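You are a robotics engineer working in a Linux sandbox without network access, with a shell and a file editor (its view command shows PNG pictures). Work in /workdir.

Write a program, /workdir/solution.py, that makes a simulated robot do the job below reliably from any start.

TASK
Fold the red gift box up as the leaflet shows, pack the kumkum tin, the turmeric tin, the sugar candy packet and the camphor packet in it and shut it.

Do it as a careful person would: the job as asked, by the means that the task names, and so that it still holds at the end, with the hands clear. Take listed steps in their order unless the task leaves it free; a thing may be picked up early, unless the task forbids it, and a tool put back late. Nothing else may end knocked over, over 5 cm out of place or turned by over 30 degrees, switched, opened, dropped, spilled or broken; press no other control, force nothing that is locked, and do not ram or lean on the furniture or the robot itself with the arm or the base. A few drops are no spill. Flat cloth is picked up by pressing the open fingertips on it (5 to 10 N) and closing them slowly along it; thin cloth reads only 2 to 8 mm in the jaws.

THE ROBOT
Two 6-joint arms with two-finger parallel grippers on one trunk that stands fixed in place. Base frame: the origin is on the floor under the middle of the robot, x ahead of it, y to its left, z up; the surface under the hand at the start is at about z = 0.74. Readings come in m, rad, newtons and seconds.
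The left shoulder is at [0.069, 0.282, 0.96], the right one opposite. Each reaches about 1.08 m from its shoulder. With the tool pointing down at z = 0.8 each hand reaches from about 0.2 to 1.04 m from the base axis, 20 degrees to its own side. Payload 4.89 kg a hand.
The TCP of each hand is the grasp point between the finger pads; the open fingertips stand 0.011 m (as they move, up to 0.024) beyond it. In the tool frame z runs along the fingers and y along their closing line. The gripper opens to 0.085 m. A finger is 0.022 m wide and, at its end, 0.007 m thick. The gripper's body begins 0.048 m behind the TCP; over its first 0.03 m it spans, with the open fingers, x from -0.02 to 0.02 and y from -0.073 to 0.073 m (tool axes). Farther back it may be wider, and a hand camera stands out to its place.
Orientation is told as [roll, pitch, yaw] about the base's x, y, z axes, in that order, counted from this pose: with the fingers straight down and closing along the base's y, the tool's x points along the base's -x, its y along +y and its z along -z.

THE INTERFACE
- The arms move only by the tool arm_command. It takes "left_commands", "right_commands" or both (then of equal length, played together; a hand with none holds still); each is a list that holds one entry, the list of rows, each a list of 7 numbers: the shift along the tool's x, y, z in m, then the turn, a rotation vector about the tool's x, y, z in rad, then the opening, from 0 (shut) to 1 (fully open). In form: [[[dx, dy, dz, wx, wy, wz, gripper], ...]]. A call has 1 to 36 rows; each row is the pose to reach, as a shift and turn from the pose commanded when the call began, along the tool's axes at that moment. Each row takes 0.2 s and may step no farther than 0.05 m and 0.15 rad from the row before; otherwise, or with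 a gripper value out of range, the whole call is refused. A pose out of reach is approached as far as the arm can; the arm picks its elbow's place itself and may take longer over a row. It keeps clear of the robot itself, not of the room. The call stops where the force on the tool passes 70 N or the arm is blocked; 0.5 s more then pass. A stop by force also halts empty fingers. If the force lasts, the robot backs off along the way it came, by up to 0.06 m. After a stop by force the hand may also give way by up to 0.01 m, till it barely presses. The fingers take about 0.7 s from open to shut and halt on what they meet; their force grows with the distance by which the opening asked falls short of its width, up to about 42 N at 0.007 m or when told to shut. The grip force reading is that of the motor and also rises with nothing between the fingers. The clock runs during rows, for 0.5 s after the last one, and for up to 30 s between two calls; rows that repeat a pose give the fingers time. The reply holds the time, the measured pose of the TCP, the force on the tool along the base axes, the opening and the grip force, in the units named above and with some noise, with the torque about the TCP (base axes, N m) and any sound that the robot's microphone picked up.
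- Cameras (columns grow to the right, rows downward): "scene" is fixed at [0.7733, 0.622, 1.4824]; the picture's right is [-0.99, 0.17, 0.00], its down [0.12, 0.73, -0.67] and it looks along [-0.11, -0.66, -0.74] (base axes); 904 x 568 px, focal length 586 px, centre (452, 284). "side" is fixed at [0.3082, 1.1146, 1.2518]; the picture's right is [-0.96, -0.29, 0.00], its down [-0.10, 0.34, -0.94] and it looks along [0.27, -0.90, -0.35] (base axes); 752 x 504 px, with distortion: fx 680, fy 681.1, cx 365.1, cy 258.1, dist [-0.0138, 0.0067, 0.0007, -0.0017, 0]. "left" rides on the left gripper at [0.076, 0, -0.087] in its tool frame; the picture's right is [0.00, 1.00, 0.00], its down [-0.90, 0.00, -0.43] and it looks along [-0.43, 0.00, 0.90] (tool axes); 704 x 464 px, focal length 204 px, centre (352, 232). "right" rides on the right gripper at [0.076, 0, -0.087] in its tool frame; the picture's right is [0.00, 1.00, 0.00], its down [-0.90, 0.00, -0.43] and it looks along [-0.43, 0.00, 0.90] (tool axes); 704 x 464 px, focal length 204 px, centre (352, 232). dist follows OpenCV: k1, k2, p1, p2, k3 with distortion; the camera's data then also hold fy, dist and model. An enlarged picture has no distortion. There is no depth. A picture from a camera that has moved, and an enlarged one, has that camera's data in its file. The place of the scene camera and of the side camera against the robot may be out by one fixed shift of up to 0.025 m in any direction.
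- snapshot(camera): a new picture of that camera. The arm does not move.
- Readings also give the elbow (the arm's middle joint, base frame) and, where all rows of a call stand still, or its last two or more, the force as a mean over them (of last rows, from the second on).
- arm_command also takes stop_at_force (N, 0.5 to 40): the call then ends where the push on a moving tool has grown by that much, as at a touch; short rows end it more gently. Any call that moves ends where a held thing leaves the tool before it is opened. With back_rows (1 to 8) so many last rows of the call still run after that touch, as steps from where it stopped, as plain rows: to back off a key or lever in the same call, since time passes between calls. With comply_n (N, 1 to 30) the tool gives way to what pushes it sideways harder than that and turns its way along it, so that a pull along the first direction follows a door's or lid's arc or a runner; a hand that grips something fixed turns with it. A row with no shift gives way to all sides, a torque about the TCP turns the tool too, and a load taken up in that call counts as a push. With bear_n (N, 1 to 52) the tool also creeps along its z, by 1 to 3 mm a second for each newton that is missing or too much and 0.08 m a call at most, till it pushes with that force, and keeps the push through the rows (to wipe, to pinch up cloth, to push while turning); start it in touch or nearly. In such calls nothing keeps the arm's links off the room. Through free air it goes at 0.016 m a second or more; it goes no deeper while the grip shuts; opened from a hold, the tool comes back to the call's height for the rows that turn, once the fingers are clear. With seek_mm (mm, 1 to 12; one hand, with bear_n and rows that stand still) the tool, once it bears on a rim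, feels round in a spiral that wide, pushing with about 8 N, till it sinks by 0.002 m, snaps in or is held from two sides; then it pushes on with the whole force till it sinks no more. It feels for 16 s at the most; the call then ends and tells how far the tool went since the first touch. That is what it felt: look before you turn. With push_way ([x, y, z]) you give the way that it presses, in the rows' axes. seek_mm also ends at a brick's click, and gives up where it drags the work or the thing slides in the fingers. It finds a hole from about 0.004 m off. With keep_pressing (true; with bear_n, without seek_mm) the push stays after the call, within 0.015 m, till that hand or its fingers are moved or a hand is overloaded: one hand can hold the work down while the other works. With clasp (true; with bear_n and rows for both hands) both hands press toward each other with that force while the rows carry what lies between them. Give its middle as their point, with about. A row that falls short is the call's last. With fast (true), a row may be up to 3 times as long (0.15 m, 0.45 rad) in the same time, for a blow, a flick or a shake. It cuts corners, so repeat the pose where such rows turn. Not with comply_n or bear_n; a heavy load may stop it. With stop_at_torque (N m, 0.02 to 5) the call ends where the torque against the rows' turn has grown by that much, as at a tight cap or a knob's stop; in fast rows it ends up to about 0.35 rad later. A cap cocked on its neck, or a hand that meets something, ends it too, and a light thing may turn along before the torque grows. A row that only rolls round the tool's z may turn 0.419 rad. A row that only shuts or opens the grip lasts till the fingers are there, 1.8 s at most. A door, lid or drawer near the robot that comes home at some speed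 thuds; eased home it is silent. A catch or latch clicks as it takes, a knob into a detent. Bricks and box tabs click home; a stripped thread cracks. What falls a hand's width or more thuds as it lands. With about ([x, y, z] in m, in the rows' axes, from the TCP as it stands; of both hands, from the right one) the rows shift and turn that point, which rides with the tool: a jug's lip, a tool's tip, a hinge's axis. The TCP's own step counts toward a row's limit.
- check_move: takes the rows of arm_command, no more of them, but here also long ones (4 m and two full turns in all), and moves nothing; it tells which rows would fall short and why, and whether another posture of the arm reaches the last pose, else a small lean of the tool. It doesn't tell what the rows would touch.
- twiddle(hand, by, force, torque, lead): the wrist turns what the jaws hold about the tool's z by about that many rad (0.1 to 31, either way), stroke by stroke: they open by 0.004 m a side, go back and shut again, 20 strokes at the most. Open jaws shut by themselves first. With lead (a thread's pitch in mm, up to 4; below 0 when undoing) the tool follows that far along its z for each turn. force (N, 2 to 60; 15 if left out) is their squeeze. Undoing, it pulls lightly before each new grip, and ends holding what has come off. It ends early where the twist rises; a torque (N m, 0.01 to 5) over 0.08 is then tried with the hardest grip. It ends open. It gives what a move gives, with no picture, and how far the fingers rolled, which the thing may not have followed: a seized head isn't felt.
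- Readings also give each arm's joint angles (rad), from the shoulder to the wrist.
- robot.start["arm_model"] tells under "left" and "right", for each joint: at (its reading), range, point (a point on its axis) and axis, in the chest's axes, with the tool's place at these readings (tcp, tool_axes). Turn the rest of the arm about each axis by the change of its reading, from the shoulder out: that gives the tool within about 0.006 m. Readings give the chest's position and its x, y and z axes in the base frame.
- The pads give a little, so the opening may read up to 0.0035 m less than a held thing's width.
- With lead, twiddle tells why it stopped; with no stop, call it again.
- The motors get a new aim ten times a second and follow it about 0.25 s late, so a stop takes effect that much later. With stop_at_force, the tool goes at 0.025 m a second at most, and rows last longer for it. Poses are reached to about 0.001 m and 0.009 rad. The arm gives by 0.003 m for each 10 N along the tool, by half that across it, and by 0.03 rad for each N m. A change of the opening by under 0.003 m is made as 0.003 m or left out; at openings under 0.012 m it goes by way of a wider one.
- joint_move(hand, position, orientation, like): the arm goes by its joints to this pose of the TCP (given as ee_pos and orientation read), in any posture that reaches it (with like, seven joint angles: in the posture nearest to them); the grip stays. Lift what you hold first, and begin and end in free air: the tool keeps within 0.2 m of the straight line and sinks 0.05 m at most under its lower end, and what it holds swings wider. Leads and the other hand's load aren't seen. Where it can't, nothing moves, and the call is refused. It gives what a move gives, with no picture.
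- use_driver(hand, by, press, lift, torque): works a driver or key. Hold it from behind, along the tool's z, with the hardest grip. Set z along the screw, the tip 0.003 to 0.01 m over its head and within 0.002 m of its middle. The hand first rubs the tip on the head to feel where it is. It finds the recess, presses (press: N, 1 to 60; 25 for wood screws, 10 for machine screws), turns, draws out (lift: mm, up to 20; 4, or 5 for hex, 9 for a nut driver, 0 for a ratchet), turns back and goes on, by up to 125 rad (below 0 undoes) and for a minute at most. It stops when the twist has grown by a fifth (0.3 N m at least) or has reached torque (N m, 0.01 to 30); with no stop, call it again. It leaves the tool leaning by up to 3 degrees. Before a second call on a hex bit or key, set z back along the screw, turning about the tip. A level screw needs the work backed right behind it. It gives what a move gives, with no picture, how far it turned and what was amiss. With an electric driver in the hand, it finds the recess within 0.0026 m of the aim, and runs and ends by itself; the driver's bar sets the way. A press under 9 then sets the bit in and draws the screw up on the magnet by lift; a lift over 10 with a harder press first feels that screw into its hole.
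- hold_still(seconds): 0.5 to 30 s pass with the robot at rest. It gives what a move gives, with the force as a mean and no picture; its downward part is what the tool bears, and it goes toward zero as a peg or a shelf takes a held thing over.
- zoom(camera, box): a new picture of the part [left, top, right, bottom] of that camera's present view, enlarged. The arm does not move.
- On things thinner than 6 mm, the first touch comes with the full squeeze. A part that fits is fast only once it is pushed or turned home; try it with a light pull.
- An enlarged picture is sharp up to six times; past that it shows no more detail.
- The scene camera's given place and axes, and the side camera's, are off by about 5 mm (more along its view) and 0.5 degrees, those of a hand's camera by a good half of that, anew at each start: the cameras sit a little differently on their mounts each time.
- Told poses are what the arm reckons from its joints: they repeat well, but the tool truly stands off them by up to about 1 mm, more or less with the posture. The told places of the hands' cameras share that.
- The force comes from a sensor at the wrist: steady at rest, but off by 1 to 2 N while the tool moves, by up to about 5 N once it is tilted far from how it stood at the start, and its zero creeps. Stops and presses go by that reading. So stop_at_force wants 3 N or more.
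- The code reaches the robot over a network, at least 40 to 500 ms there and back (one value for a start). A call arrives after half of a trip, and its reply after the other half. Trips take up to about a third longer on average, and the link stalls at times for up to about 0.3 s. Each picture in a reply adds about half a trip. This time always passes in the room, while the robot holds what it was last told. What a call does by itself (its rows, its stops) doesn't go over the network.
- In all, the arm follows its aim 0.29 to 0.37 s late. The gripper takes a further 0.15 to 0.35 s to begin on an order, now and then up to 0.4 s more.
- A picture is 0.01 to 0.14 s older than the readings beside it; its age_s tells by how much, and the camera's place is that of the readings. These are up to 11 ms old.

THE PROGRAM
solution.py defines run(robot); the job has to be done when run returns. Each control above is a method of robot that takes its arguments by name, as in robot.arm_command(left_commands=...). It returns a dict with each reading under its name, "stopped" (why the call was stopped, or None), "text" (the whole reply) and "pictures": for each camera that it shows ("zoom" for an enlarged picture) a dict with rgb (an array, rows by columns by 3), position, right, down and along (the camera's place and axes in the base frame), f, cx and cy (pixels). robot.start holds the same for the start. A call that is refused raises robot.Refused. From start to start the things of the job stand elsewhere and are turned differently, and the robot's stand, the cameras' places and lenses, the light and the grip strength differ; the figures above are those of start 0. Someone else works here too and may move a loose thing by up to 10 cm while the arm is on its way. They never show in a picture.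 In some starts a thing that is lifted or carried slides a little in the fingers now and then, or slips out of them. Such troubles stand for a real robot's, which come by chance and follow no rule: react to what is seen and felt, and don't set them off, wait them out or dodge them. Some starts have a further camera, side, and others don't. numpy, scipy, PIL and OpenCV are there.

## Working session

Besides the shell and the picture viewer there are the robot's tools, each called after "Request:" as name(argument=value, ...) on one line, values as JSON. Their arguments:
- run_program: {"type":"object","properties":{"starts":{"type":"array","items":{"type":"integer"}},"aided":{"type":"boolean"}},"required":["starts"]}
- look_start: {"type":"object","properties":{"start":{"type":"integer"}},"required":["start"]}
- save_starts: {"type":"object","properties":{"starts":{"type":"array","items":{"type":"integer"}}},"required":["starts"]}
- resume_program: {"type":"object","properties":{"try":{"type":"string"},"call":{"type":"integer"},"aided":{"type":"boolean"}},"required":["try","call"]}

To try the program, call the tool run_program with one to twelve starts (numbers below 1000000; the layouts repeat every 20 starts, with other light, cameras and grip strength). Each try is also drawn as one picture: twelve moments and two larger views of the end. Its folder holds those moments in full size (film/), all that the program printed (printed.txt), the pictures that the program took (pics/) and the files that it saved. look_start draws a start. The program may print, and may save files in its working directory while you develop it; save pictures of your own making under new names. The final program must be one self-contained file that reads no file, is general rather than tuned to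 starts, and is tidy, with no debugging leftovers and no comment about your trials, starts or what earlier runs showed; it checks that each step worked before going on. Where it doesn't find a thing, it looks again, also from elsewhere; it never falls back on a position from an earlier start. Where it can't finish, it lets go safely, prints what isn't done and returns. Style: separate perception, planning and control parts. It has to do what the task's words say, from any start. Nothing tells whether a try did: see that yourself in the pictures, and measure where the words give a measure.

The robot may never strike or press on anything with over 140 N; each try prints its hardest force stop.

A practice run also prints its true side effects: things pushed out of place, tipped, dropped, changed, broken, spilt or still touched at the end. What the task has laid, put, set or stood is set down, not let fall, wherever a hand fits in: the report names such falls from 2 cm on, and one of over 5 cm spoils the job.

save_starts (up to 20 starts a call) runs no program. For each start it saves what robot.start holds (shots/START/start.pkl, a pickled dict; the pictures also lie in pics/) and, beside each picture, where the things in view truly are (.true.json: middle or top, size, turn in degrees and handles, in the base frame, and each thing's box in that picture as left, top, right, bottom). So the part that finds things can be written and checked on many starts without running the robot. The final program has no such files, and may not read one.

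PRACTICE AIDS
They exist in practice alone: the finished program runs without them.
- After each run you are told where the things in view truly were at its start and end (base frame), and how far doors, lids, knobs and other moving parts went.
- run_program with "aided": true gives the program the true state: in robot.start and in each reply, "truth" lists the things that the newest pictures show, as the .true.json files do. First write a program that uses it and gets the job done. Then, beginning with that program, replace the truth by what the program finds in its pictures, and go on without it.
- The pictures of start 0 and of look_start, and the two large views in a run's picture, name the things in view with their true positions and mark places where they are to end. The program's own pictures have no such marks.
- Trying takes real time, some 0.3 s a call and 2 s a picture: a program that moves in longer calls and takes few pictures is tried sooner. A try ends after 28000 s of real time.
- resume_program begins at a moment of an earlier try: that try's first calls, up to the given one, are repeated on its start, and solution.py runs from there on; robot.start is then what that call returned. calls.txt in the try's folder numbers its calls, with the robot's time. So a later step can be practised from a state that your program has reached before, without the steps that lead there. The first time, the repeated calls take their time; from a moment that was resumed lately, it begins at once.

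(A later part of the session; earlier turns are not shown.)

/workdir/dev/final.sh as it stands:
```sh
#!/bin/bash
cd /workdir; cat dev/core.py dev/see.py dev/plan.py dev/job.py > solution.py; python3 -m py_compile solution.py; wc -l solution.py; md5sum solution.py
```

```bash
cd /workdir; cut -c1-175 runs/061_start61/log.txt | sed -n '/== 15/,$p' | head -70; grep -n -B12 "== 11" runs/061_start61/log.txt | cut -c1-175
```

```text
== 15 make room for wings and flap (call 344)
  [345] move 640s l:[-199.8  -45.4  169.8] e0.5 F[-0.2  0.4 -0.5] w0.0/20 r:[200.1 -45.4 170.1] e0.4 F[-0.2 -1.  -0.4] w0.0/20 
  [347] box 0.00 lr err [-0.9 -0.8] 0.1 f=90(90) b=89(89) lid=-0(-1) (0.1s)
  [349] packed 0.00 sug err [-0.3  0.3] 0 (0.3s)
  [349] packed 0.00 cam err [-0.4  0.6] -0 (0.3s)
  [349] packed 0.00 kum err [ 0.2 -0.1] 0 (0.1s)
  [349] packed 0.00 tur err [-0.6  0.4] 0 (0.1s)
  [350] move 646s l:[-113.3  -17.7   99.5] e0.6 F[-0.  -0.1 -1. ] w49.9/0 
  [351] move 647s r:[199.6 -44.9 170. ] e0.4 F[-0.3 -0.4 -0.2] w0.0/20 
  [352] box 0.00 r err [-1.2 -0.8] 0.2 f=90(90) b=88(89) lid=-0(-1) (0.0s)
  [353] move 648s l:[-87.6 -17.8  68.1] e1.1 F[ 0.1 -0.  -0.5] w49.9/0 
  [354] move 651s l:[-88.  -16.7  60.7] e8.4 F[-3.2 -3.2 19. ] w50.9/5 lo=90
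  [355] move 654s r:[ 51.5 -10.   34.9] e1.0 F[-1.7 -2.1  1.4] w0.0/20 
  [356] move 656s r:[43.1 -8.9 26.8] e4.0 F[ 3.6 -2.8 10.6] w0.0/20 sug(529,-53,755,179,0) 
  [357] move 657s r:[  8.1 -39.4 106.3] e0.8 F[-1.7 -1.5  1.1] w0.0/20 sug(529,-52,755,179,0) 
  [360] move 663s l:[-200.   -45.2  170. ] e0.2 F[ 0.1  0.7 -0.4] w0.0/21 lo=90
  [361] move 666s l:[-199.8  -45.1  170.1] e0.3 F[-0.5  0.   0.1] w0.0/20 r:[199.9 -45.4 170.1] e0.4 F[ 0.3 -0.4 -0.6] w0.0/21 
  [363] box 0.00 lr err [-0.8 -0.7] 0.1 f=90(90) b=89(89) lid=-0(-1) (0.1s)
  [365] packed 0.00 sug err [-0.9  0.7] 0 (0.4s)
  [365] packed 0.00 cam err [-0.3  0.5] -0 (0.4s)
  [365] packed 0.00 kum err [ 0.3 -0.2] 0 (0.1s)
  [365] packed 0.00 tur err [-0.2  0.4] 0 (0.1s)
== 16 fold the flap (call 365)
  [366] move 671s l:[-103.3   -8.    99.4] e0.8 F[ 0.2 -0.  -0.5] w69.4/0 
  [367] move 672s r:[200.4 -45.  170.2] e0.5 F[-0.9  0.2 -0.6] w0.0/20 
  [368] box 0.00 r err [-1.8 -0.6] -0.1 f=90(90) b=88(89) lid=-0(-1) (0.1s)
  [369] move 674s l:[-87.3  -8.5  68.2] e1.0 F[ 0.2  0.4 -0.2] w69.4/0 
  [370] move 676s l:[-86.8  -7.3  59.6] e7.1 F[-0.2 -2.7 16.6] w72.0/7 
  [371] move 678s r:[200.2 -44.9 280.4] e0.4 F[-0.3 -0.8  0. ] w0.0/20 
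  [372] box 0.00 r err [-0.8 -1.2] -0.1 lid=0(-1) f=91(90) b=88(89) (0.1s)
  [373] move 681s r:[-30.3  61.2 219.8] e1.1 F[-0.3 -0.4 -0.1] w0.0/20 
  [374] move 682s r:[-30.4  61.2 215.7] e3.2 F[ 0.2 -0.6  5.2] w0.0/16 tur(558,5,755,-64,0) 
  [375] move 689s r:[-30.3  -2.1 165.2] e2.2 F[ 1.3 -2.5  3.8] w0.0/15 tur(558,6,755,-64,0) tuck=88 lid=5
  [376] wait 690s r:[-30.4  -1.7 164.8] e1.9 F[ 1.5 -2.2  3.1] w0.0/15 red(535,-1,741,-90,0) 
  [377] move 692s r:[-30.3  12.9 247.2] e0.8 F[-0.2 -0.7  0. ] w0.0/20 tuck=47 lid=2
  [380] move 698s l:[-199.9  -45.3  170.1] e0.3 F[ 0.5 -0.3 -0.1] w0.0/20 
  [381] move 700s l:[-199.8  -45.3  170.1] e0.3 F[ 0.3 -0.  -0. ] w0.0/20 r:[200.  -46.  170.3] e1.1 F[ 0.7 -0.7 -0.6] w0.0/21 
  [383] box 0.00 lr err [-0.6 -1.2] 0.2 tuck=49(47) f=91(90) b=90(90) lid=1(2) (0.2s)
== 17 shut the lid (call 383)
  [384] move 704s l:[-102.8   -7.7   99.5] e0.6 F[ 0.5 -0.  -0.3] w69.4/0 
  [385] move 706s r:[200.2 -44.5 169.1] e1.1 F[ 0.  -0.2 -0.2] w0.0/20 
  [386] box 0.00 r err [-1.2 -1.2] 0.1 f=90(90) b=89(90) lid=1(2) (0.0s)
  [387] move 707s l:[-86.9  -7.8  68.7] e0.3 F[ 0.1  0.5 -0.3] w69.4/0 
  [388] move 709s l:[-87.5  -7.   59.5] e7.0 F[-0.6 -1.5 17.3] w71.7/7 
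  [389] move 713s r:[-24.3  42.8 205.1] e0.8 F[ 0.4  1.2 -0.4] w48.6/0 
  [390] move 721s r:[-25.4 -32.9  71.7] e1.4 F[-2.2 -4.4  4.4] w40.6/4 cam(530,56,754,0,0) kum(512,5,755,141,0) tur(558,5,755,-64,0) tuck=105 lid=71 b=91
  [391] move 724s r:[-25.7 -35.7  56.1] e0.8 F[-1.9 -0.3  2. ] w42.2/0 tuck=89 lid=90
  [392] wait 728s r:[-25.7 -35.8  56. ] e0.8 F[-1.6  0.2  2.1] w42.2/1 
  [393] move 730s r:[-25.6 -35.9 119.2] e1.0 F[-1.6 -1.  -0.5] w42.2/0 
  [396] move 735s l:[-200.1  -44.9  170.7] e0.7 F[ 0.2 -0.1  0.1] w0.0/19 kum(512,4,755,141,0) 
  [397] move 739s l:[-200.2  -44.8  170.6] e0.6 F[0.2 0.2 0.2] w0.0/19 r:[199.9 -45.1 169.6] e0.4 F[ 0.2 -0.2 -0.1] w0.0/20 
  [399] box 0.00 lr err [-0.3 -0.7] 0.2 lid=90(90) tuck=90(89) f=90(89) b=90(91) (0.2s)
```

```bash
cd /workdir; rm -rf dev_061; cp -r dev dev_061; dev/final.sh
```

```text
1502 solution.py
b85748fa6d5cc976b4b9ea13b79d4c9b  solution.py
```

Request:
run_program(starts=[72,73,74,75,76,77,78,79,80,81,82,83])

```text
start 72: the program ran to its end; ended at 742 s after 388 calls; force stops 0; side effects: none; picture: runs/062_start72/film.png
truly, at the start (base frame, m): red gift box middle [0.714, 0.033, 0.741], turned 64.0 degrees; kumkum tin middle [0.961, 0.236, 0.752], turned -112.0 degrees; red gift box inside top [0.71, 0.035, 0.743], turned 64.0 degrees; turmeric tin middle [0.683, 0.284, 0.752], turned -8.0 degrees; sugar candy packet middle [0.879, -0.391, 0.752], turned -152.0 degrees; camphor packet middle [0.653, -0.37, 0.751], turned 19.0 degrees; red gift box left inner wall middle [0.633, -0.13, 0.741], turned to 0.0 degrees (shut 90.0, open 0.0); red gift box right lid wing middle [0.608, 0.199, 0.741], turned to 0.0 degrees (shut 90.0, open 0.0); red gift box left wall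 top middle [0.646, -0.103, 0.741], turned to 0.0 degrees (shut 90.0, open 0.0); red gift box lid middle [0.564, 0.107, 0.741], turned to -0.0 degrees (shut 90.0, open 0.0); red gift box tuck flap middle [0.494, 0.142, 0.741], turned to -0.0 degrees (shut 90.0, open 0.0); red gift box right back ear middle [0.69, 0.173, 0.741], turned to 0.0 degrees (shut 90.0, open 0.0); red gift box left outer wall middle [0.66, -0.075, 0.741], turned to -0.0 degrees (shut 90.0, open 0.0); red gift box left front ear middle [0.737, -0.106, 0.741], turned to -0.0 degrees (shut 90.0, open 0.0); red gift box back wall middle [0.638, 0.071, 0.741], turned to -0.0 degrees (shut 90.0, open 0.0); red gift box left back ear middle [0.589, -0.033, 0.741], turned to 0.0 degrees (shut 90.0, open 0.0)
truly, at the end (base frame, m): red gift box middle [0.621, -0.001, 0.741], turned -90.0 degrees; kumkum tin middle [0.598, 0.005, 0.755], turned -100.0 degrees; red gift box inside top [0.625, -0.001, 0.743], turned -90.0 degrees; turmeric tin middle [0.645, 0.004, 0.755], turned 4.0 degrees; sugar candy packet middle [0.62, -0.05, 0.755], turned -175.0 degrees; camphor packet middle [0.615, 0.055, 0.754], turned 0.0 degrees; red gift box right wall top middle [0.621, -0.091, 0.796], turned to 92.9 degrees (shut 90.0, open 0.0); red gift box left wall top middle [0.621, 0.089, 0.797], turned to 86.6 degrees (shut 90.0, open 0.0); red gift box right front ear middle [0.589, -0.091, 0.768], turned to 89.5 degrees (shut 90.0, open 0.0); red gift box left front ear middle [0.589, 0.089, 0.768], turned to 89.5 degrees (shut 90.0, open 0.0); red gift box right outer wall middle [0.621, -0.094, 0.769], turned to 89.5 degrees (shut 90.0, open 0.0); red gift box left outer wall middle [0.621, 0.093, 0.769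], turned to 89.5 degrees (shut 90.0, open 0.0); red gift box right lid wing middle [0.621, -0.083, 0.775], turned to 90.1 degrees (shut 90.0, open 0.0); red gift box left lid wing middle [0.621, 0.081, 0.775], turned to 90.2 degrees (shut 90.0, open 0.0); red gift box right inner wall middle [0.621, -0.087, 0.769], turned to 86.3 degrees (shut 90.0, open 0.0); red gift box left inner wall middle [0.621, 0.086, 0.77], turned to 92.6 degrees (shut 90.0, open 0.0)
truly, parts that move: red gift box left inner wall turns from 90 (shut) to 0 (open) degrees: 0 at the start, 0 to 109.3 on the way, 92.6 at the end; red gift box right lid wing turns from 90 (shut) to 0 (open) degrees: 0 at the start, 0 to 157.3 on the way, 90.1 at the end; red gift box left wall top turns from 90 (shut) to 0 (open) degrees: 0 at the start, 0 to 98.9 on the way, 86.6 at the end; red gift box lid turns from 90 (shut) to 0 (open) degrees: -0 at the start, -8.5 to 90.8 on the way, 90.8 at the end; red gift box tuck flap turns from 90 (shut) to 0 (open) degrees: -0 at the start, -0 to 112.6 on the way, 88.7 at the end; red gift box right back ear turns from 90 (shut) to 0 (open) degrees: 0 at the start, -70.5 to 155.7 on the way, 89.5 at the end; red gift box left outer wall turns from 90 (shut) to 0 (open) degrees: -0 at the start, -0.2 to 90.4 on the way, 89.5 at the end; red gift box left front ear turns from 90 (shut) to 0 (open) degrees: -0 at the start, -70.6 to 155.8 on the way, 89.5 at the end
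The box is folded, packed and shut.

start 73: the program ran to its end; ended at 952 s after 515 calls; force stops 0; side effects: none; picture: runs/062_start73/film.png
truly, at the start (base frame, m): red gift box middle [0.538, 0.118, 0.741], turned -161.0 degrees; kumkum tin middle [0.475, 0.274, 0.752], turned -17.0 degrees; red gift box inside top [0.539, 0.114, 0.743], turned -161.0 degrees; turmeric tin middle [0.572, 0.322, 0.752], turned -70.0 degrees; sugar candy packet middle [0.722, -0.313, 0.752], turned 34.0 degrees; camphor packet middle [0.738, -0.204, 0.751], turned 64.0 degrees; red gift box tuck flap middle [0.618, -0.113, 0.741], turned to -0.0 degrees (shut 90.0, open 0.0); red gift box right lid wing middle [0.497, -0.074, 0.741], turned to 0.0 degrees (shut 90.0, open 0.0); red gift box lid middle [0.593, -0.039, 0.741], turned to -0.0 degrees (shut 90.0, open 0.0); red gift box right back ear middle [0.457, 0.002, 0.741], turned to 0.0 degrees (shut 90.0, open 0.0); red gift box left front ear middle [0.619, 0.234, 0.741], turned to -0.0 degrees (shut 90.0, open 0.0); red gift box back wall middle [0.566, 0.039, 0.741], turned to -0.0 degrees (shut 90.0, open 0.0); red gift box left lid wing middle [0.689, -0.007, 0.741], turned to 0.0 degrees (shut 90.0, open 0.0); red gift box front wall middle [0.511, 0.197, 0.741], turned to 0.0 degrees (shut 90.0, open 0.0); red gift box right outer wall middle [0.424, 0.079, 0.741], turned to -0.0 degrees (shut 90.0, open 0.0); red gift box left wall top middle [0.682, 0.168, 0.741], turned to 0.0 degrees (shut 90.0, open 0.0)
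truly, at the end (base frame, m): red gift box middle [0.532, 0.036, 0.741], turned -90.0 degrees; kumkum tin middle [0.475, 0.405, 0.752], turned -1.0 degrees; red gift box inside top [0.536, 0.036, 0.743], turned -90.0 degrees; turmeric tin middle [0.503, 0.285, 0.761], turned -173.0 degrees; sugar candy packet middle [0.528, -0.014, 0.755], turned 0.0 degrees; camphor packet middle [0.527, 0.088, 0.754], turned -2.0 degrees; red gift box left lid wing middle [0.571, 0.117, 0.853], turned to 91.3 degrees (shut 90.0, open 0.0); red gift box right lid wing middle [0.571, -0.046, 0.853], turned to 90.6 degrees (shut 90.0, open 0.0); red gift box left wall top middle [0.532, 0.126, 0.796], turned to 91.5 degrees (shut 90.0, open 0.0); red gift box tuck flap middle [0.594, 0.035, 0.93], turned to 0.7 degrees (shut 90.0, open 0.0); red gift box right wall top middle [0.532, -0.055, 0.796], turned to 90.8 degrees (shut 90.0, open 0.0); red gift box left front ear middle [0.501, 0.126, 0.767], turned to 89.5 degrees (shut 90.0, open 0.0); red gift box left outer wall middle [0.532, 0.129, 0.769], turned to 89.5 degrees (shut 90.0, open 0.0); red gift box right front ear middle [0.501, -0.055, 0.767], turned to 89.5 degrees (shut 90.0, open 0.0); red gift box right outer wall middle [0.532, -0.058, 0.769], turned to 89.5 degrees (shut 90.0, open 0.0); red gift box left inner wall middle [0.532, 0.122, 0.769], turned to 87.7 degrees (shut 90.0, open 0.0)
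truly, parts that move: red gift box tuck flap turns from 90 (shut) to 0 (open) degrees: -0 at the start, -0 to 3.6 on the way, 0.7 at the end; red gift box right lid wing turns from 90 (shut) to 0 (open) degrees: 0 at the start, 0 to 157.1 on the way, 90.6 at the end; red gift box lid turns from 90 (shut) to 0 (open) degrees: -0 at the start, -10.4 to 13.3 on the way, -1.3 at the end; red gift box right back ear turns from 90 (shut) to 0 (open) degrees: 0 at the start, -64.4 to 156.7 on the way, 89.5 at the end; red gift box left front ear turns from 90 (shut) to 0 (open) degrees: -0 at the start, -72.6 to 155.6 on the way, 89.5 at the end; red gift box back wall turns from 90 (shut) to 0 (open) degrees: -0 at the start, -0.1 to 158.2 on the way, 89.4 at the end; red gift box left lid wing turns from 90 (shut) to 0 (open) degrees: 0 at the start, 0 to 158.2 on the way, 91.3 at the end; red gift box front wall turns from 90 (shut) to 0 (open) degrees: 0 at the start, -0.4 to 159.1 on the way, 90.5 at the end
Trying to pack the turmeric tin: stopped in row 7 (left hand): the held thing left the tool; the commanded pose is now the measured one.
Trying to pack the turmeric tin: the turmeric tin can't be gripped.
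Trying to pack the turmeric tin: the turmeric tin can't be gripped.
Trying to pack the turmeric tin: the turmeric tin isn't seen.
Not done: pack the turmeric tin; pack the kumkum tin; make room for wings and flap; fold the flap; shut the lid.

start 74: the program ran to its end; ended at 677 s after 349 calls; force stops 0; side effects: none; picture: runs/062_start74/film.png
truly, at the start (base frame, m): red gift box middle [0.729, -0.043, 0.741], turned 20.0 degrees; kumkum tin middle [0.661, 0.29, 0.752], turned 125.0 degrees; red gift box inside top [0.727, -0.039, 0.743], turned 20.0 degrees; turmeric tin middle [0.777, 0.315, 0.752], turned 101.0 degrees; sugar candy packet middle [0.547, -0.241, 0.752], turned -17.0 degrees; camphor packet middle [0.788, -0.197, 0.751], turned 111.0 degrees; red gift box left front ear middle [0.649, -0.159, 0.741], turned to -0.0 degrees (shut 90.0, open 0.0); red gift box left inner wall middle [0.557, -0.104, 0.741], turned to 0.0 degrees (shut 90.0, open 0.0); red gift box tuck flap middle [0.646, 0.188, 0.741], turned to -0.0 degrees (shut 90.0, open 0.0); red gift box left wall top middle [0.586, -0.094, 0.741], turned to 0.0 degrees (shut 90.0, open 0.0); red gift box left outer wall middle [0.615, -0.084, 0.741], turned to -0.0 degrees (shut 90.0, open 0.0); red gift box lid middle [0.672, 0.114, 0.741], turned to -0.0 degrees (shut 90.0, open 0.0); red gift box left lid wing middle [0.576, 0.08, 0.741], turned to 0.0 degrees (shut 90.0, open 0.0); red gift box front wall middle [0.757, -0.122, 0.741], turned to 0.0 degrees (shut 90.0, open 0.0); red gift box left back ear middle [0.593, -0.004, 0.741], turned to 0.0 degrees (shut 90.0, open 0.0); red gift box right lid wing middle [0.768, 0.15, 0.741], turned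 to 0.0 degrees (shut 90.0, open 0.0)
truly, at the end (base frame, m): red gift box middle [0.574, -0.001, 0.741], turned -90.0 degrees; kumkum tin middle [0.549, 0.006, 0.755], turned 139.0 degrees; red gift box inside top [0.578, -0.001, 0.743], turned -90.0 degrees; turmeric tin middle [0.597, 0.005, 0.755], turned 113.0 degrees; sugar candy packet middle [0.568, -0.051, 0.755], turned -1.0 degrees; camphor packet middle [0.567, 0.056, 0.754], turned 1.0 degrees; red gift box right wall top middle [0.573, -0.091, 0.797], turned to 85.7 degrees (shut 90.0, open 0.0); red gift box left wall top middle [0.574, 0.089, 0.797], turned to 89.3 degrees (shut 90.0, open 0.0); red gift box right front ear middle [0.541, -0.091, 0.768], turned to 89.5 degrees (shut 90.0, open 0.0); red gift box left front ear middle [0.542, 0.089, 0.768], turned to 89.5 degrees (shut 90.0, open 0.0); red gift box right outer wall middle [0.573, -0.094, 0.769], turned to 89.5 degrees (shut 90.0, open 0.0); red gift box left outer wall middle [0.574, 0.093, 0.769], turned to 89.5 degrees (shut 90.0, open 0.0); red gift box right lid wing middle [0.573, -0.083, 0.775], turned to 88.8 degrees (shut 90.0, open 0.0); red gift box left lid wing middle [0.574, 0.081, 0.775], turned to 90.4 degrees (shut 90.0, open 0.0); red gift box right inner wall middle [0.573, -0.087, 0.77], turned to 93.5 degrees (shut 90.0, open 0.0); red gift box left inner wall middle [0.574, 0.086, 0.77], turned to 89.9 degrees (shut 90.0, open 0.0)
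truly, parts that move: red gift box left front ear turns from 90 (shut) to 0 (open) degrees: -0 at the start, -68.5 to 153.7 on the way, 89.5 at the end; red gift box left inner wall turns from 90 (shut) to 0 (open) degrees: 0 at the start, 0 to 108.9 on the way, 89.9 at the end; red gift box tuck flap turns from 90 (shut) to 0 (open) degrees: -0 at the start, -0 to 103 on the way, 89.4 at the end; red gift box left wall top turns from 90 (shut) to 0 (open) degrees: 0 at the start, 0 to 99.2 on the way, 89.3 at the end; red gift box left outer wall turns from 90 (shut) to 0 (open) degrees: -0 at the start, -0.1 to 90.4 on the way, 89.5 at the end; red gift box lid turns from 90 (shut) to 0 (open) degrees: -0 at the start, -8.4 to 90.1 on the way, 90.1 at the end; red gift box left lid wing turns from 90 (shut) to 0 (open) degrees: 0 at the start, 0 to 157.9 on the way, 90.4 at the end; red gift box front wall turns from 90 (shut) to 0 (open) degrees: 0 at the start, 0 to 157.8 on the way, 89.4 at the end
The box is folded, packed and shut.

start 75: the program ran to its end; ended at 690 s after 413 calls; force stops 1, the hardest at 70 N; side effects: none; picture: runs/062_start75/film.png
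truly, at the start (base frame, m): red gift box middle [0.702, 0.04, 0.741], turned -54.0 degrees; kumkum tin middle [0.559, 0.298, 0.752], turned -15.0 degrees; red gift box inside top [0.705, 0.042, 0.743], turned -54.0 degrees; turmeric tin middle [0.781, 0.326, 0.752], turned -21.0 degrees; sugar candy packet middle [0.696, -0.355, 0.752], turned 157.0 degrees; camphor packet middle [0.543, -0.178, 0.751], turned 25.0 degrees; red gift box left inner wall middle [0.596, 0.188, 0.741], turned to 0.0 degrees (shut 90.0, open 0.0); red gift box left wall top middle [0.613, 0.163, 0.741], turned to 0.0 degrees (shut 90.0, open 0.0); red gift box left back ear middle [0.702, 0.181, 0.741], turned to 0.0 degrees (shut 90.0, open 0.0); red gift box left outer wall middle [0.631, 0.138, 0.741], turned to -0.0 degrees (shut 90.0, open 0.0); red gift box left lid wing middle [0.779, 0.22, 0.741], turned to 0.0 degrees (shut 90.0, open 0.0); red gift box left front ear middle [0.568, 0.085, 0.741], turned to -0.0 degrees (shut 90.0, open 0.0); red gift box back wall middle [0.77, 0.088, 0.741], turned to -0.0 degrees (shut 90.0, open 0.0); red gift box lid middle [0.837, 0.136, 0.741], turned to -0.0 degrees (shut 90.0, open 0.0); red gift box right front ear middle [0.701, -0.102, 0.741], turned to -0.0 degrees (shut 90.0, open 0.0); red gift box front wall middle [0.634, -0.009, 0.741], turned to 0.0 degrees (shut 90.0, open 0.0)
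truly, at the end (base frame, m): red gift box middle [0.573, 0.002, 0.741], turned -89.0 degrees; kumkum tin middle [0.55, 0.008, 0.755], turned 0.0 degrees; red gift box inside top [0.577, 0.002, 0.743], turned -89.0 degrees; turmeric tin middle [0.596, 0.008, 0.755], turned -25.0 degrees; sugar candy packet middle [0.57, -0.048, 0.755], turned 180.0 degrees; camphor packet middle [0.566, 0.06, 0.754], turned 2.0 degrees; red gift box left lid wing middle [0.609, 0.084, 0.853], turned to 88.8 degrees (shut 90.0, open 0.0); red gift box left wall top middle [0.572, 0.092, 0.797], turned to 88.1 degrees (shut 90.0, open 0.0); red gift box left front ear middle [0.54, 0.091, 0.768], turned to 89.5 degrees (shut 90.0, open 0.0); red gift box left outer wall middle [0.572, 0.095, 0.769], turned to 89.5 degrees (shut 90.0, open 0.0); red gift box left inner wall middle [0.572, 0.088, 0.77], turned to 91.1 degrees (shut 90.0, open 0.0); red gift box right lid wing middle [0.611, -0.08, 0.853], turned to 89.6 degrees (shut 90.0, open 0.0); red gift box left back ear middle [0.603, 0.092, 0.768], turned to 89.5 degrees (shut 90.0, open 0.0); red gift box tuck flap middle [0.614, 0.002, 0.923], turned to 46.6 degrees (shut 90.0, open 0.0); red gift box right wall top middle [0.574, -0.089, 0.797], turned to 89.4 degrees (shut 90.0, open 0.0); red gift box lid middle [0.63, 0.002, 0.851], turned to -1.2 degrees (shut 90.0, open 0.0)
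truly, parts that move: red gift box left inner wall turns from 90 (shut) to 0 (open) degrees: 0 at the start, 0 to 109.6 on the way, 91.1 at the end; red gift box left wall top turns from 90 (shut) to 0 (open) degrees: 0 at the start, 0 to 99 on the way, 88.1 at the end; red gift box left back ear turns from 90 (shut) to 0 (open) degrees: 0 at the start, -70 to 153.8 on the way, 89.5 at the end; red gift box left outer wall turns from 90 (shut) to 0 (open) degrees: -0 at the start, -0.1 to 90.4 on the way, 89.5 at the end; red gift box left lid wing turns from 90 (shut) to 0 (open) degrees: 0 at the start, 0 to 156.6 on the way, 88.8 at the end; red gift box left front ear turns from 90 (shut) to 0 (open) degrees: -0 at the start, -62.5 to 155.8 on the way, 89.5 at the end; red gift box back wall turns from 90 (shut) to 0 (open) degrees: -0 at the start, -0 to 159.9 on the way, 90.2 at the end; red gift box lid turns from 90 (shut) to 0 (open) degrees: -0 at the start, -7.8 to 12.4 on the way, -1.2 at the end
Trying to shut the lid: the flap doesn't go in.
Trying to shut the lid: the flap doesn't go in.
Trying to shut the lid: the flap doesn't go in.
Trying to shut the lid: the flap doesn't go in.
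Not done: shut the lid.

start 76: the program ran to its end; ended at 624 s after 358 calls; force stops 0; side effects: none; picture: runs/062_start76/film.png
truly, at the start (base frame, m): red gift box middle [0.638, -0.075, 0.741], turned 168.0 degrees; kumkum tin middle [0.687, 0.106, 0.752], turned -157.0 degrees; red gift box inside top [0.637, -0.079, 0.743], turned 168.0 degrees; turmeric tin middle [0.599, 0.275, 0.752], turned -129.0 degrees; sugar candy packet middle [0.737, -0.401, 0.752], turned 17.0 degrees; camphor packet middle [0.594, -0.453, 0.751], turned 104.0 degrees; red gift box tuck flap middle [0.587, -0.315, 0.741], turned to -0.0 degrees (shut 90.0, open 0.0); red gift box front wall middle [0.656, 0.007, 0.741], turned to 0.0 degrees (shut 90.0, open 0.0); red gift box left front ear middle [0.768, -0.018, 0.741], turned to -0.0 degrees (shut 90.0, open 0.0); red gift box left lid wing middle [0.703, -0.26, 0.741], turned to 0.0 degrees (shut 90.0, open 0.0); red gift box right front ear middle [0.543, 0.03, 0.741], turned to -0.0 degrees (shut 90.0, open 0.0); red gift box lid middle [0.603, -0.238, 0.741], turned to -0.0 degrees (shut 90.0, open 0.0); red gift box right lid wing middle [0.503, -0.217, 0.741], turned to 0.0 degrees (shut 90.0, open 0.0); red gift box left outer wall middle [0.756, -0.1, 0.741], turned to -0.0 degrees (shut 90.0, open 0.0); red gift box right outer wall middle [0.52, -0.049, 0.741], turned to -0.0 degrees (shut 90.0, open 0.0); red gift box left back ear middle [0.733, -0.18, 0.741], turned to 0.0 degrees (shut 90.0, open 0.0)
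truly, at the end (base frame, m): red gift box middle [0.523, -0.005, 0.741], turned -88.0 degrees; kumkum tin middle [0.5, 0.0, 0.755], turned -110.0 degrees; red gift box inside top [0.527, -0.005, 0.743], turned -88.0 degrees; turmeric tin middle [0.548, 0.003, 0.755], turned -101.0 degrees; sugar candy packet middle [0.521, -0.056, 0.755], turned 3.0 degrees; camphor packet middle [0.516, 0.049, 0.754], turned -176.0 degrees; red gift box right wall top middle [0.526, -0.096, 0.796], turned to 91.0 degrees (shut 90.0, open 0.0); red gift box left wall top middle [0.52, 0.085, 0.797], turned to 85.0 degrees (shut 90.0, open 0.0); red gift box right front ear middle [0.494, -0.097, 0.768], turned to 89.5 degrees (shut 90.0, open 0.0); red gift box right outer wall middle [0.526, -0.099, 0.769], turned to 89.5 degrees (shut 90.0, open 0.0); red gift box left front ear middle [0.488, 0.084, 0.768], turned to 89.5 degrees (shut 90.0, open 0.0); red gift box left outer wall middle [0.519, 0.088, 0.769], turned to 89.5 degrees (shut 90.0, open 0.0); red gift box right lid wing middle [0.525, -0.087, 0.774], turned to 90.9 degrees (shut 90.0, open 0.0); red gift box right inner wall middle [0.525, -0.092, 0.769], turned to 88.3 degrees (shut 90.0, open 0.0); red gift box left lid wing middle [0.52, 0.077, 0.774], turned to 89.0 degrees (shut 90.0, open 0.0); red gift box left inner wall middle [0.52, 0.081, 0.77], turned to 94.2 degrees (shut 90.0, open 0.0)
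truly, parts that move: red gift box tuck flap turns from 90 (shut) to 0 (open) degrees: -0 at the start, -0 to 115.1 on the way, 88.6 at the end; red gift box front wall turns from 90 (shut) to 0 (open) degrees: 0 at the start, 0 to 158.6 on the way, 89.3 at the end; red gift box left front ear turns from 90 (shut) to 0 (open) degrees: -0 at the start, -71.1 to 156.4 on the way, 89.5 at the end; red gift box left lid wing turns from 90 (shut) to 0 (open) degrees: 0 at the start, 0 to 156.2 on the way, 89 at the end; red gift box right front ear turns from 90 (shut) to 0 (open) degrees: -0 at the start, -71.1 to 155.7 on the way, 89.5 at the end; red gift box lid turns from 90 (shut) to 0 (open) degrees: -0 at the start, -9.1 to 91 on the way, 91 at the end; red gift box right lid wing turns from 90 (shut) to 0 (open) degrees: 0 at the start, 0 to 159.4 on the way, 90.9 at the end; red gift box left outer wall turns from 90 (shut) to 0 (open) degrees: -0 at the start, -0.2 to 90.5 on the way, 89.5 at the end
The box is folded, packed and shut.

start 77: the program ran to its end; ended at 647 s after 371 calls; force stops 0; side effects: none; picture: runs/062_start77/film.png
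truly, at the start (base frame, m): red gift box middle [0.513, -0.091, 0.741], turned -89.0 degrees; kumkum tin middle [0.514, 0.182, 0.752], turned 60.0 degrees; red gift box inside top [0.517, -0.091, 0.743], turned -89.0 degrees; turmeric tin middle [0.657, 0.099, 0.752], turned 78.0 degrees; sugar candy packet middle [0.753, -0.463, 0.752], turned 158.0 degrees; camphor packet middle [0.771, -0.253, 0.751], turned 92.0 degrees; red gift box left inner wall middle [0.509, 0.091, 0.741], turned to 0.0 degrees (shut 90.0, open 0.0); red gift box left wall top middle [0.51, 0.06, 0.741], turned to 0.0 degrees (shut 90.0, open 0.0); red gift box left back ear middle [0.593, 0.025, 0.741], turned to 0.0 degrees (shut 90.0, open 0.0); red gift box left outer wall middle [0.511, 0.03, 0.741], turned to -0.0 degrees (shut 90.0, open 0.0); red gift box left lid wing middle [0.679, 0.014, 0.741], turned to 0.0 degrees (shut 90.0, open 0.0); red gift box right inner wall middle [0.517, -0.273, 0.741], turned to 0.0 degrees (shut 90.0, open 0.0); red gift box right wall top middle [0.516, -0.243, 0.741], turned to 0.0 degrees (shut 90.0, open 0.0); red gift box left front ear middle [0.428, 0.022, 0.741], turned to -0.0 degrees (shut 90.0, open 0.0); red gift box right outer wall middle [0.515, -0.212, 0.741], turned to -0.0 degrees (shut 90.0, open 0.0); red gift box right back ear middle [0.598, -0.204, 0.741], turned to 0.0 degrees (shut 90.0, open 0.0)
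truly, at the end (base frame, m): red gift box middle [0.539, -0.008, 0.741], turned -89.0 degrees; kumkum tin middle [0.517, -0.001, 0.755], turned 105.0 degrees; red gift box inside top [0.543, -0.008, 0.743], turned -89.0 degrees; turmeric tin middle [0.564, 0.0, 0.755], turned 129.0 degrees; sugar candy packet middle [0.539, -0.056, 0.755], turned -176.0 degrees; camphor packet middle [0.533, 0.05, 0.754], turned -2.0 degrees; red gift box right wall top middle [0.541, -0.098, 0.796], turned to 91.1 degrees (shut 90.0, open 0.0); red gift box left wall top middle [0.538, 0.082, 0.796], turned to 90.8 degrees (shut 90.0, open 0.0); red gift box right front ear middle [0.509, -0.099, 0.768], turned to 89.5 degrees (shut 90.0, open 0.0); red gift box left front ear middle [0.506, 0.082, 0.768], turned to 89.5 degrees (shut 90.0, open 0.0); red gift box left outer wall middle [0.538, 0.085, 0.769], turned to 89.5 degrees (shut 90.0, open 0.0); red gift box right outer wall middle [0.541, -0.102, 0.769], turned to 89.5 degrees (shut 90.0, open 0.0); red gift box right lid wing middle [0.54, -0.091, 0.775], turned to 88.8 degrees (shut 90.0, open 0.0); red gift box left lid wing middle [0.538, 0.074, 0.775], turned to 88.8 degrees (shut 90.0, open 0.0); red gift box left inner wall middle [0.538, 0.078, 0.769], turned to 88.4 degrees (shut 90.0, open 0.0); red gift box right inner wall middle [0.541, -0.095, 0.769], turned to 88.1 degrees (shut 90.0, open 0.0)
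truly, parts that move: red gift box left inner wall turns from 90 (shut) to 0 (open) degrees: 0 at the start, 0 to 110.8 on the way, 88.4 at the end; red gift box left wall top turns from 90 (shut) to 0 (open) degrees: 0 at the start, 0 to 99.3 on the way, 90.8 at the end; red gift box left back ear turns from 90 (shut) to 0 (open) degrees: 0 at the start, -69.9 to 154.4 on the way, 89.5 at the end; red gift box left outer wall turns from 90 (shut) to 0 (open) degrees: -0 at the start, -0.1 to 90.4 on the way, 89.5 at the end; red gift box left lid wing turns from 90 (shut) to 0 (open) degrees: 0 at the start, 0 to 154.5 on the way, 88.8 at the end; red gift box right inner wall turns from 90 (shut) to 0 (open) degrees: 0 at the start, 0 to 109.4 on the way, 88.1 at the end; red gift box right wall top turns from 90 (shut) to 0 (open) degrees: 0 at the start, 0 to 99.2 on the way, 91.1 at the end; red gift box left front ear turns from 90 (shut) to 0 (open) degrees: -0 at the start, -69.8 to 154 on the way, 89.5 at the end
The box is folded, packed and shut.

start 78: the program ran to its end; ended at 620 s after 358 calls; force stops 0; side effects: none; picture: runs/062_start78/film.png
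truly, at the start (base frame, m): red gift box middle [0.545, -0.032, 0.741], turned -76.0 degrees; kumkum tin middle [0.457, 0.24, 0.752], turned 39.0 degrees; red gift box inside top [0.549, -0.031, 0.743], turned -76.0 degrees; turmeric tin middle [0.604, 0.233, 0.752], turned -176.0 degrees; sugar candy packet middle [0.589, -0.44, 0.752], turned -90.0 degrees; camphor packet middle [0.506, -0.415, 0.751], turned 2.0 degrees; red gift box right inner wall middle [0.589, -0.209, 0.741], turned to 0.0 degrees (shut 90.0, open 0.0); red gift box right wall top middle [0.582, -0.179, 0.741], turned to 0.0 degrees (shut 90.0, open 0.0); red gift box right front ear middle [0.492, -0.164, 0.741], turned to -0.0 degrees (shut 90.0, open 0.0); red gift box right outer wall middle [0.574, -0.149, 0.741], turned to -0.0 degrees (shut 90.0, open 0.0); red gift box left wall top middle [0.508, 0.115, 0.741], turned to 0.0 degrees (shut 90.0, open 0.0); red gift box left inner wall middle [0.5, 0.144, 0.741], turned to 0.0 degrees (shut 90.0, open 0.0); red gift box left outer wall middle [0.515, 0.085, 0.741], turned to -0.0 degrees (shut 90.0, open 0.0); red gift box left back ear middle [0.597, 0.099, 0.741], turned to 0.0 degrees (shut 90.0, open 0.0); red gift box left front ear middle [0.436, 0.059, 0.741], turned to -0.0 degrees (shut 90.0, open 0.0); red gift box left lid wing middle [0.682, 0.108, 0.741], turned to 0.0 degrees (shut 90.0, open 0.0)
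truly, at the end (base frame, m): red gift box middle [0.533, -0.002, 0.741], turned -89.0 degrees; kumkum tin middle [0.51, 0.003, 0.755], turned 84.0 degrees; red gift box inside top [0.537, -0.002, 0.743], turned -89.0 degrees; turmeric tin middle [0.557, 0.004, 0.755], turned -154.0 degrees; sugar candy packet middle [0.53, -0.053, 0.755], turned 0.0 degrees; camphor packet middle [0.526, 0.054, 0.754], turned 3.0 degrees; red gift box right wall top middle [0.534, -0.092, 0.797], turned to 89.7 degrees (shut 90.0, open 0.0); red gift box left wall top middle [0.532, 0.088, 0.797], turned to 89.6 degrees (shut 90.0, open 0.0); red gift box right front ear middle [0.502, -0.092, 0.768], turned to 89.5 degrees (shut 90.0, open 0.0); red gift box left front ear middle [0.5, 0.088, 0.768], turned to 89.5 degrees (shut 90.0, open 0.0); red gift box right outer wall middle [0.534, -0.096, 0.769], turned to 89.5 degrees (shut 90.0, open 0.0); red gift box left outer wall middle [0.532, 0.092, 0.769], turned to 89.5 degrees (shut 90.0, open 0.0); red gift box right lid wing middle [0.534, -0.084, 0.775], turned to 89.5 degrees (shut 90.0, open 0.0); red gift box left lid wing middle [0.532, 0.08, 0.775], turned to 90.2 degrees (shut 90.0, open 0.0); red gift box right inner wall middle [0.534, -0.088, 0.77], turned to 89.6 degrees (shut 90.0, open 0.0); red gift box left inner wall middle [0.532, 0.084, 0.77], turned to 89.6 degrees (shut 90.0, open 0.0)
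truly, parts that move: red gift box right inner wall turns from 90 (shut) to 0 (open) degrees: 0 at the start, 0 to 109.3 on the way, 89.6 at the end; red gift box right wall top turns from 90 (shut) to 0 (open) degrees: 0 at the start, 0 to 99.1 on the way, 89.7 at the end; red gift box right front ear turns from 90 (shut) to 0 (open) degrees: -0 at the start, -71.5 to 156.6 on the way, 89.5 at the end; red gift box right outer wall turns from 90 (shut) to 0 (open) degrees: -0 at the start, -0 to 90.4 on the way, 89.5 at the end; red gift box left wall top turns from 90 (shut) to 0 (open) degrees: 0 at the start, 0 to 99 on the way, 89.6 at the end; red gift box left inner wall turns from 90 (shut) to 0 (open) degrees: 0 at the start, 0 to 111.3 on the way, 89.6 at the end; red gift box left outer wall turns from 90 (shut) to 0 (open) degrees: -0 at the start, -0.2 to 90.4 on the way, 89.5 at the end; red gift box left back ear turns from 90 (shut) to 0 (open) degrees: 0 at the start, -71.2 to 153.2 on the way, 89.5 at the end
The box is folded, packed and shut.

start 79: the program ran to its end; ended at 723 s after 372 calls; force stops 0; side effects: none; picture: runs/062_start79/film.png
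truly, at the start (base frame, m): red gift box middle [0.545, -0.045, 0.741], turned -82.0 degrees; kumkum tin middle [0.494, 0.258, 0.752], turned -173.0 degrees; red gift box inside top [0.549, -0.044, 0.743], turned -82.0 degrees; turmeric tin middle [0.793, 0.18, 0.752], turned -133.0 degrees; sugar candy packet middle [0.529, -0.378, 0.752], turned -49.0 degrees; camphor packet middle [0.72, -0.213, 0.751], turned 140.0 degrees; red gift box right inner wall middle [0.571, -0.225, 0.741], turned to 0.0 degrees (shut 90.0, open 0.0); red gift box left lid wing middle [0.697, 0.08, 0.741], turned to 0.0 degrees (shut 90.0, open 0.0); red gift box right wall top middle [0.567, -0.195, 0.741], turned to 0.0 degrees (shut 90.0, open 0.0); red gift box left back ear middle [0.611, 0.08, 0.741], turned to 0.0 degrees (shut 90.0, open 0.0); red gift box left inner wall middle [0.52, 0.135, 0.741], turned to 0.0 degrees (shut 90.0, open 0.0); red gift box right back ear middle [0.643, -0.147, 0.741], turned to 0.0 degrees (shut 90.0, open 0.0); red gift box right outer wall middle [0.562, -0.165, 0.741], turned to -0.0 degrees (shut 90.0, open 0.0); red gift box left wall top middle [0.524, 0.105, 0.741], turned to 0.0 degrees (shut 90.0, open 0.0); red gift box right lid wing middle [0.726, -0.122, 0.741], turned to 0.0 degrees (shut 90.0, open 0.0); red gift box left outer wall middle [0.528, 0.075, 0.741], turned to -0.0 degrees (shut 90.0, open 0.0)
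truly, at the end (base frame, m): red gift box middle [0.526, -0.009, 0.741], turned -88.0 degrees; kumkum tin middle [0.502, -0.003, 0.755], turned -141.0 degrees; red gift box inside top [0.53, -0.008, 0.743], turned -88.0 degrees; turmeric tin middle [0.55, -0.002, 0.755], turned -110.0 degrees; sugar candy packet middle [0.525, -0.059, 0.755], turned 2.0 degrees; camphor packet middle [0.52, 0.049, 0.754], turned -179.0 degrees; red gift box right wall top middle [0.53, -0.099, 0.797], turned to 84.8 degrees (shut 90.0, open 0.0); red gift box left wall top middle [0.523, 0.082, 0.797], turned to 88.6 degrees (shut 90.0, open 0.0); red gift box right front ear middle [0.498, -0.1, 0.768], turned to 89.5 degrees (shut 90.0, open 0.0); red gift box left front ear middle [0.491, 0.08, 0.768], turned to 89.5 degrees (shut 90.0, open 0.0); red gift box right outer wall middle [0.53, -0.102, 0.769], turned to 89.5 degrees (shut 90.0, open 0.0); red gift box left outer wall middle [0.523, 0.085, 0.769], turned to 89.5 degrees (shut 90.0, open 0.0); red gift box right lid wing middle [0.529, -0.091, 0.775], turned to 89.8 degrees (shut 90.0, open 0.0); red gift box left lid wing middle [0.523, 0.073, 0.775], turned to 90.0 degrees (shut 90.0, open 0.0); red gift box right inner wall middle [0.53, -0.095, 0.77], turned to 94.5 degrees (shut 90.0, open 0.0); red gift box left inner wall middle [0.523, 0.078, 0.77], turned to 90.7 degrees (shut 90.0, open 0.0)
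truly, parts that move: red gift box right inner wall turns from 90 (shut) to 0 (open) degrees: 0 at the start, 0 to 111.7 on the way, 94.5 at the end; red gift box left lid wing turns from 90 (shut) to 0 (open) degrees: 0 at the start, 0 to 158.1 on the way, 90 at the end; red gift box right wall top turns from 90 (shut) to 0 (open) degrees: 0 at the start, 0 to 99.1 on the way, 84.8 at the end; red gift box left back ear turns from 90 (shut) to 0 (open) degrees: 0 at the start, -68.9 to 156.2 on the way, 89.5 at the end; red gift box left inner wall turns from 90 (shut) to 0 (open) degrees: 0 at the start, 0 to 109.3 on the way, 90.7 at the end; red gift box right back ear turns from 90 (shut) to 0 (open) degrees: 0 at the start, -68.9 to 155 on the way, 89.5 at the end; red gift box right outer wall turns from 90 (shut) to 0 (open) degrees: -0 at the start, -0 to 90.4 on the way, 89.5 at the end; red gift box left wall top turns from 90 (shut) to 0 (open) degrees: 0 at the start, 0 to 99 on the way, 88.6 at the end
Trying to fold and lock the right side: the tabs didn't click.
The box is folded, packed and shut.

start 80: the program ran to its end; ended at 765 s after 351 calls; force stops 0; side effects: none; picture: runs/062_start80/film.png
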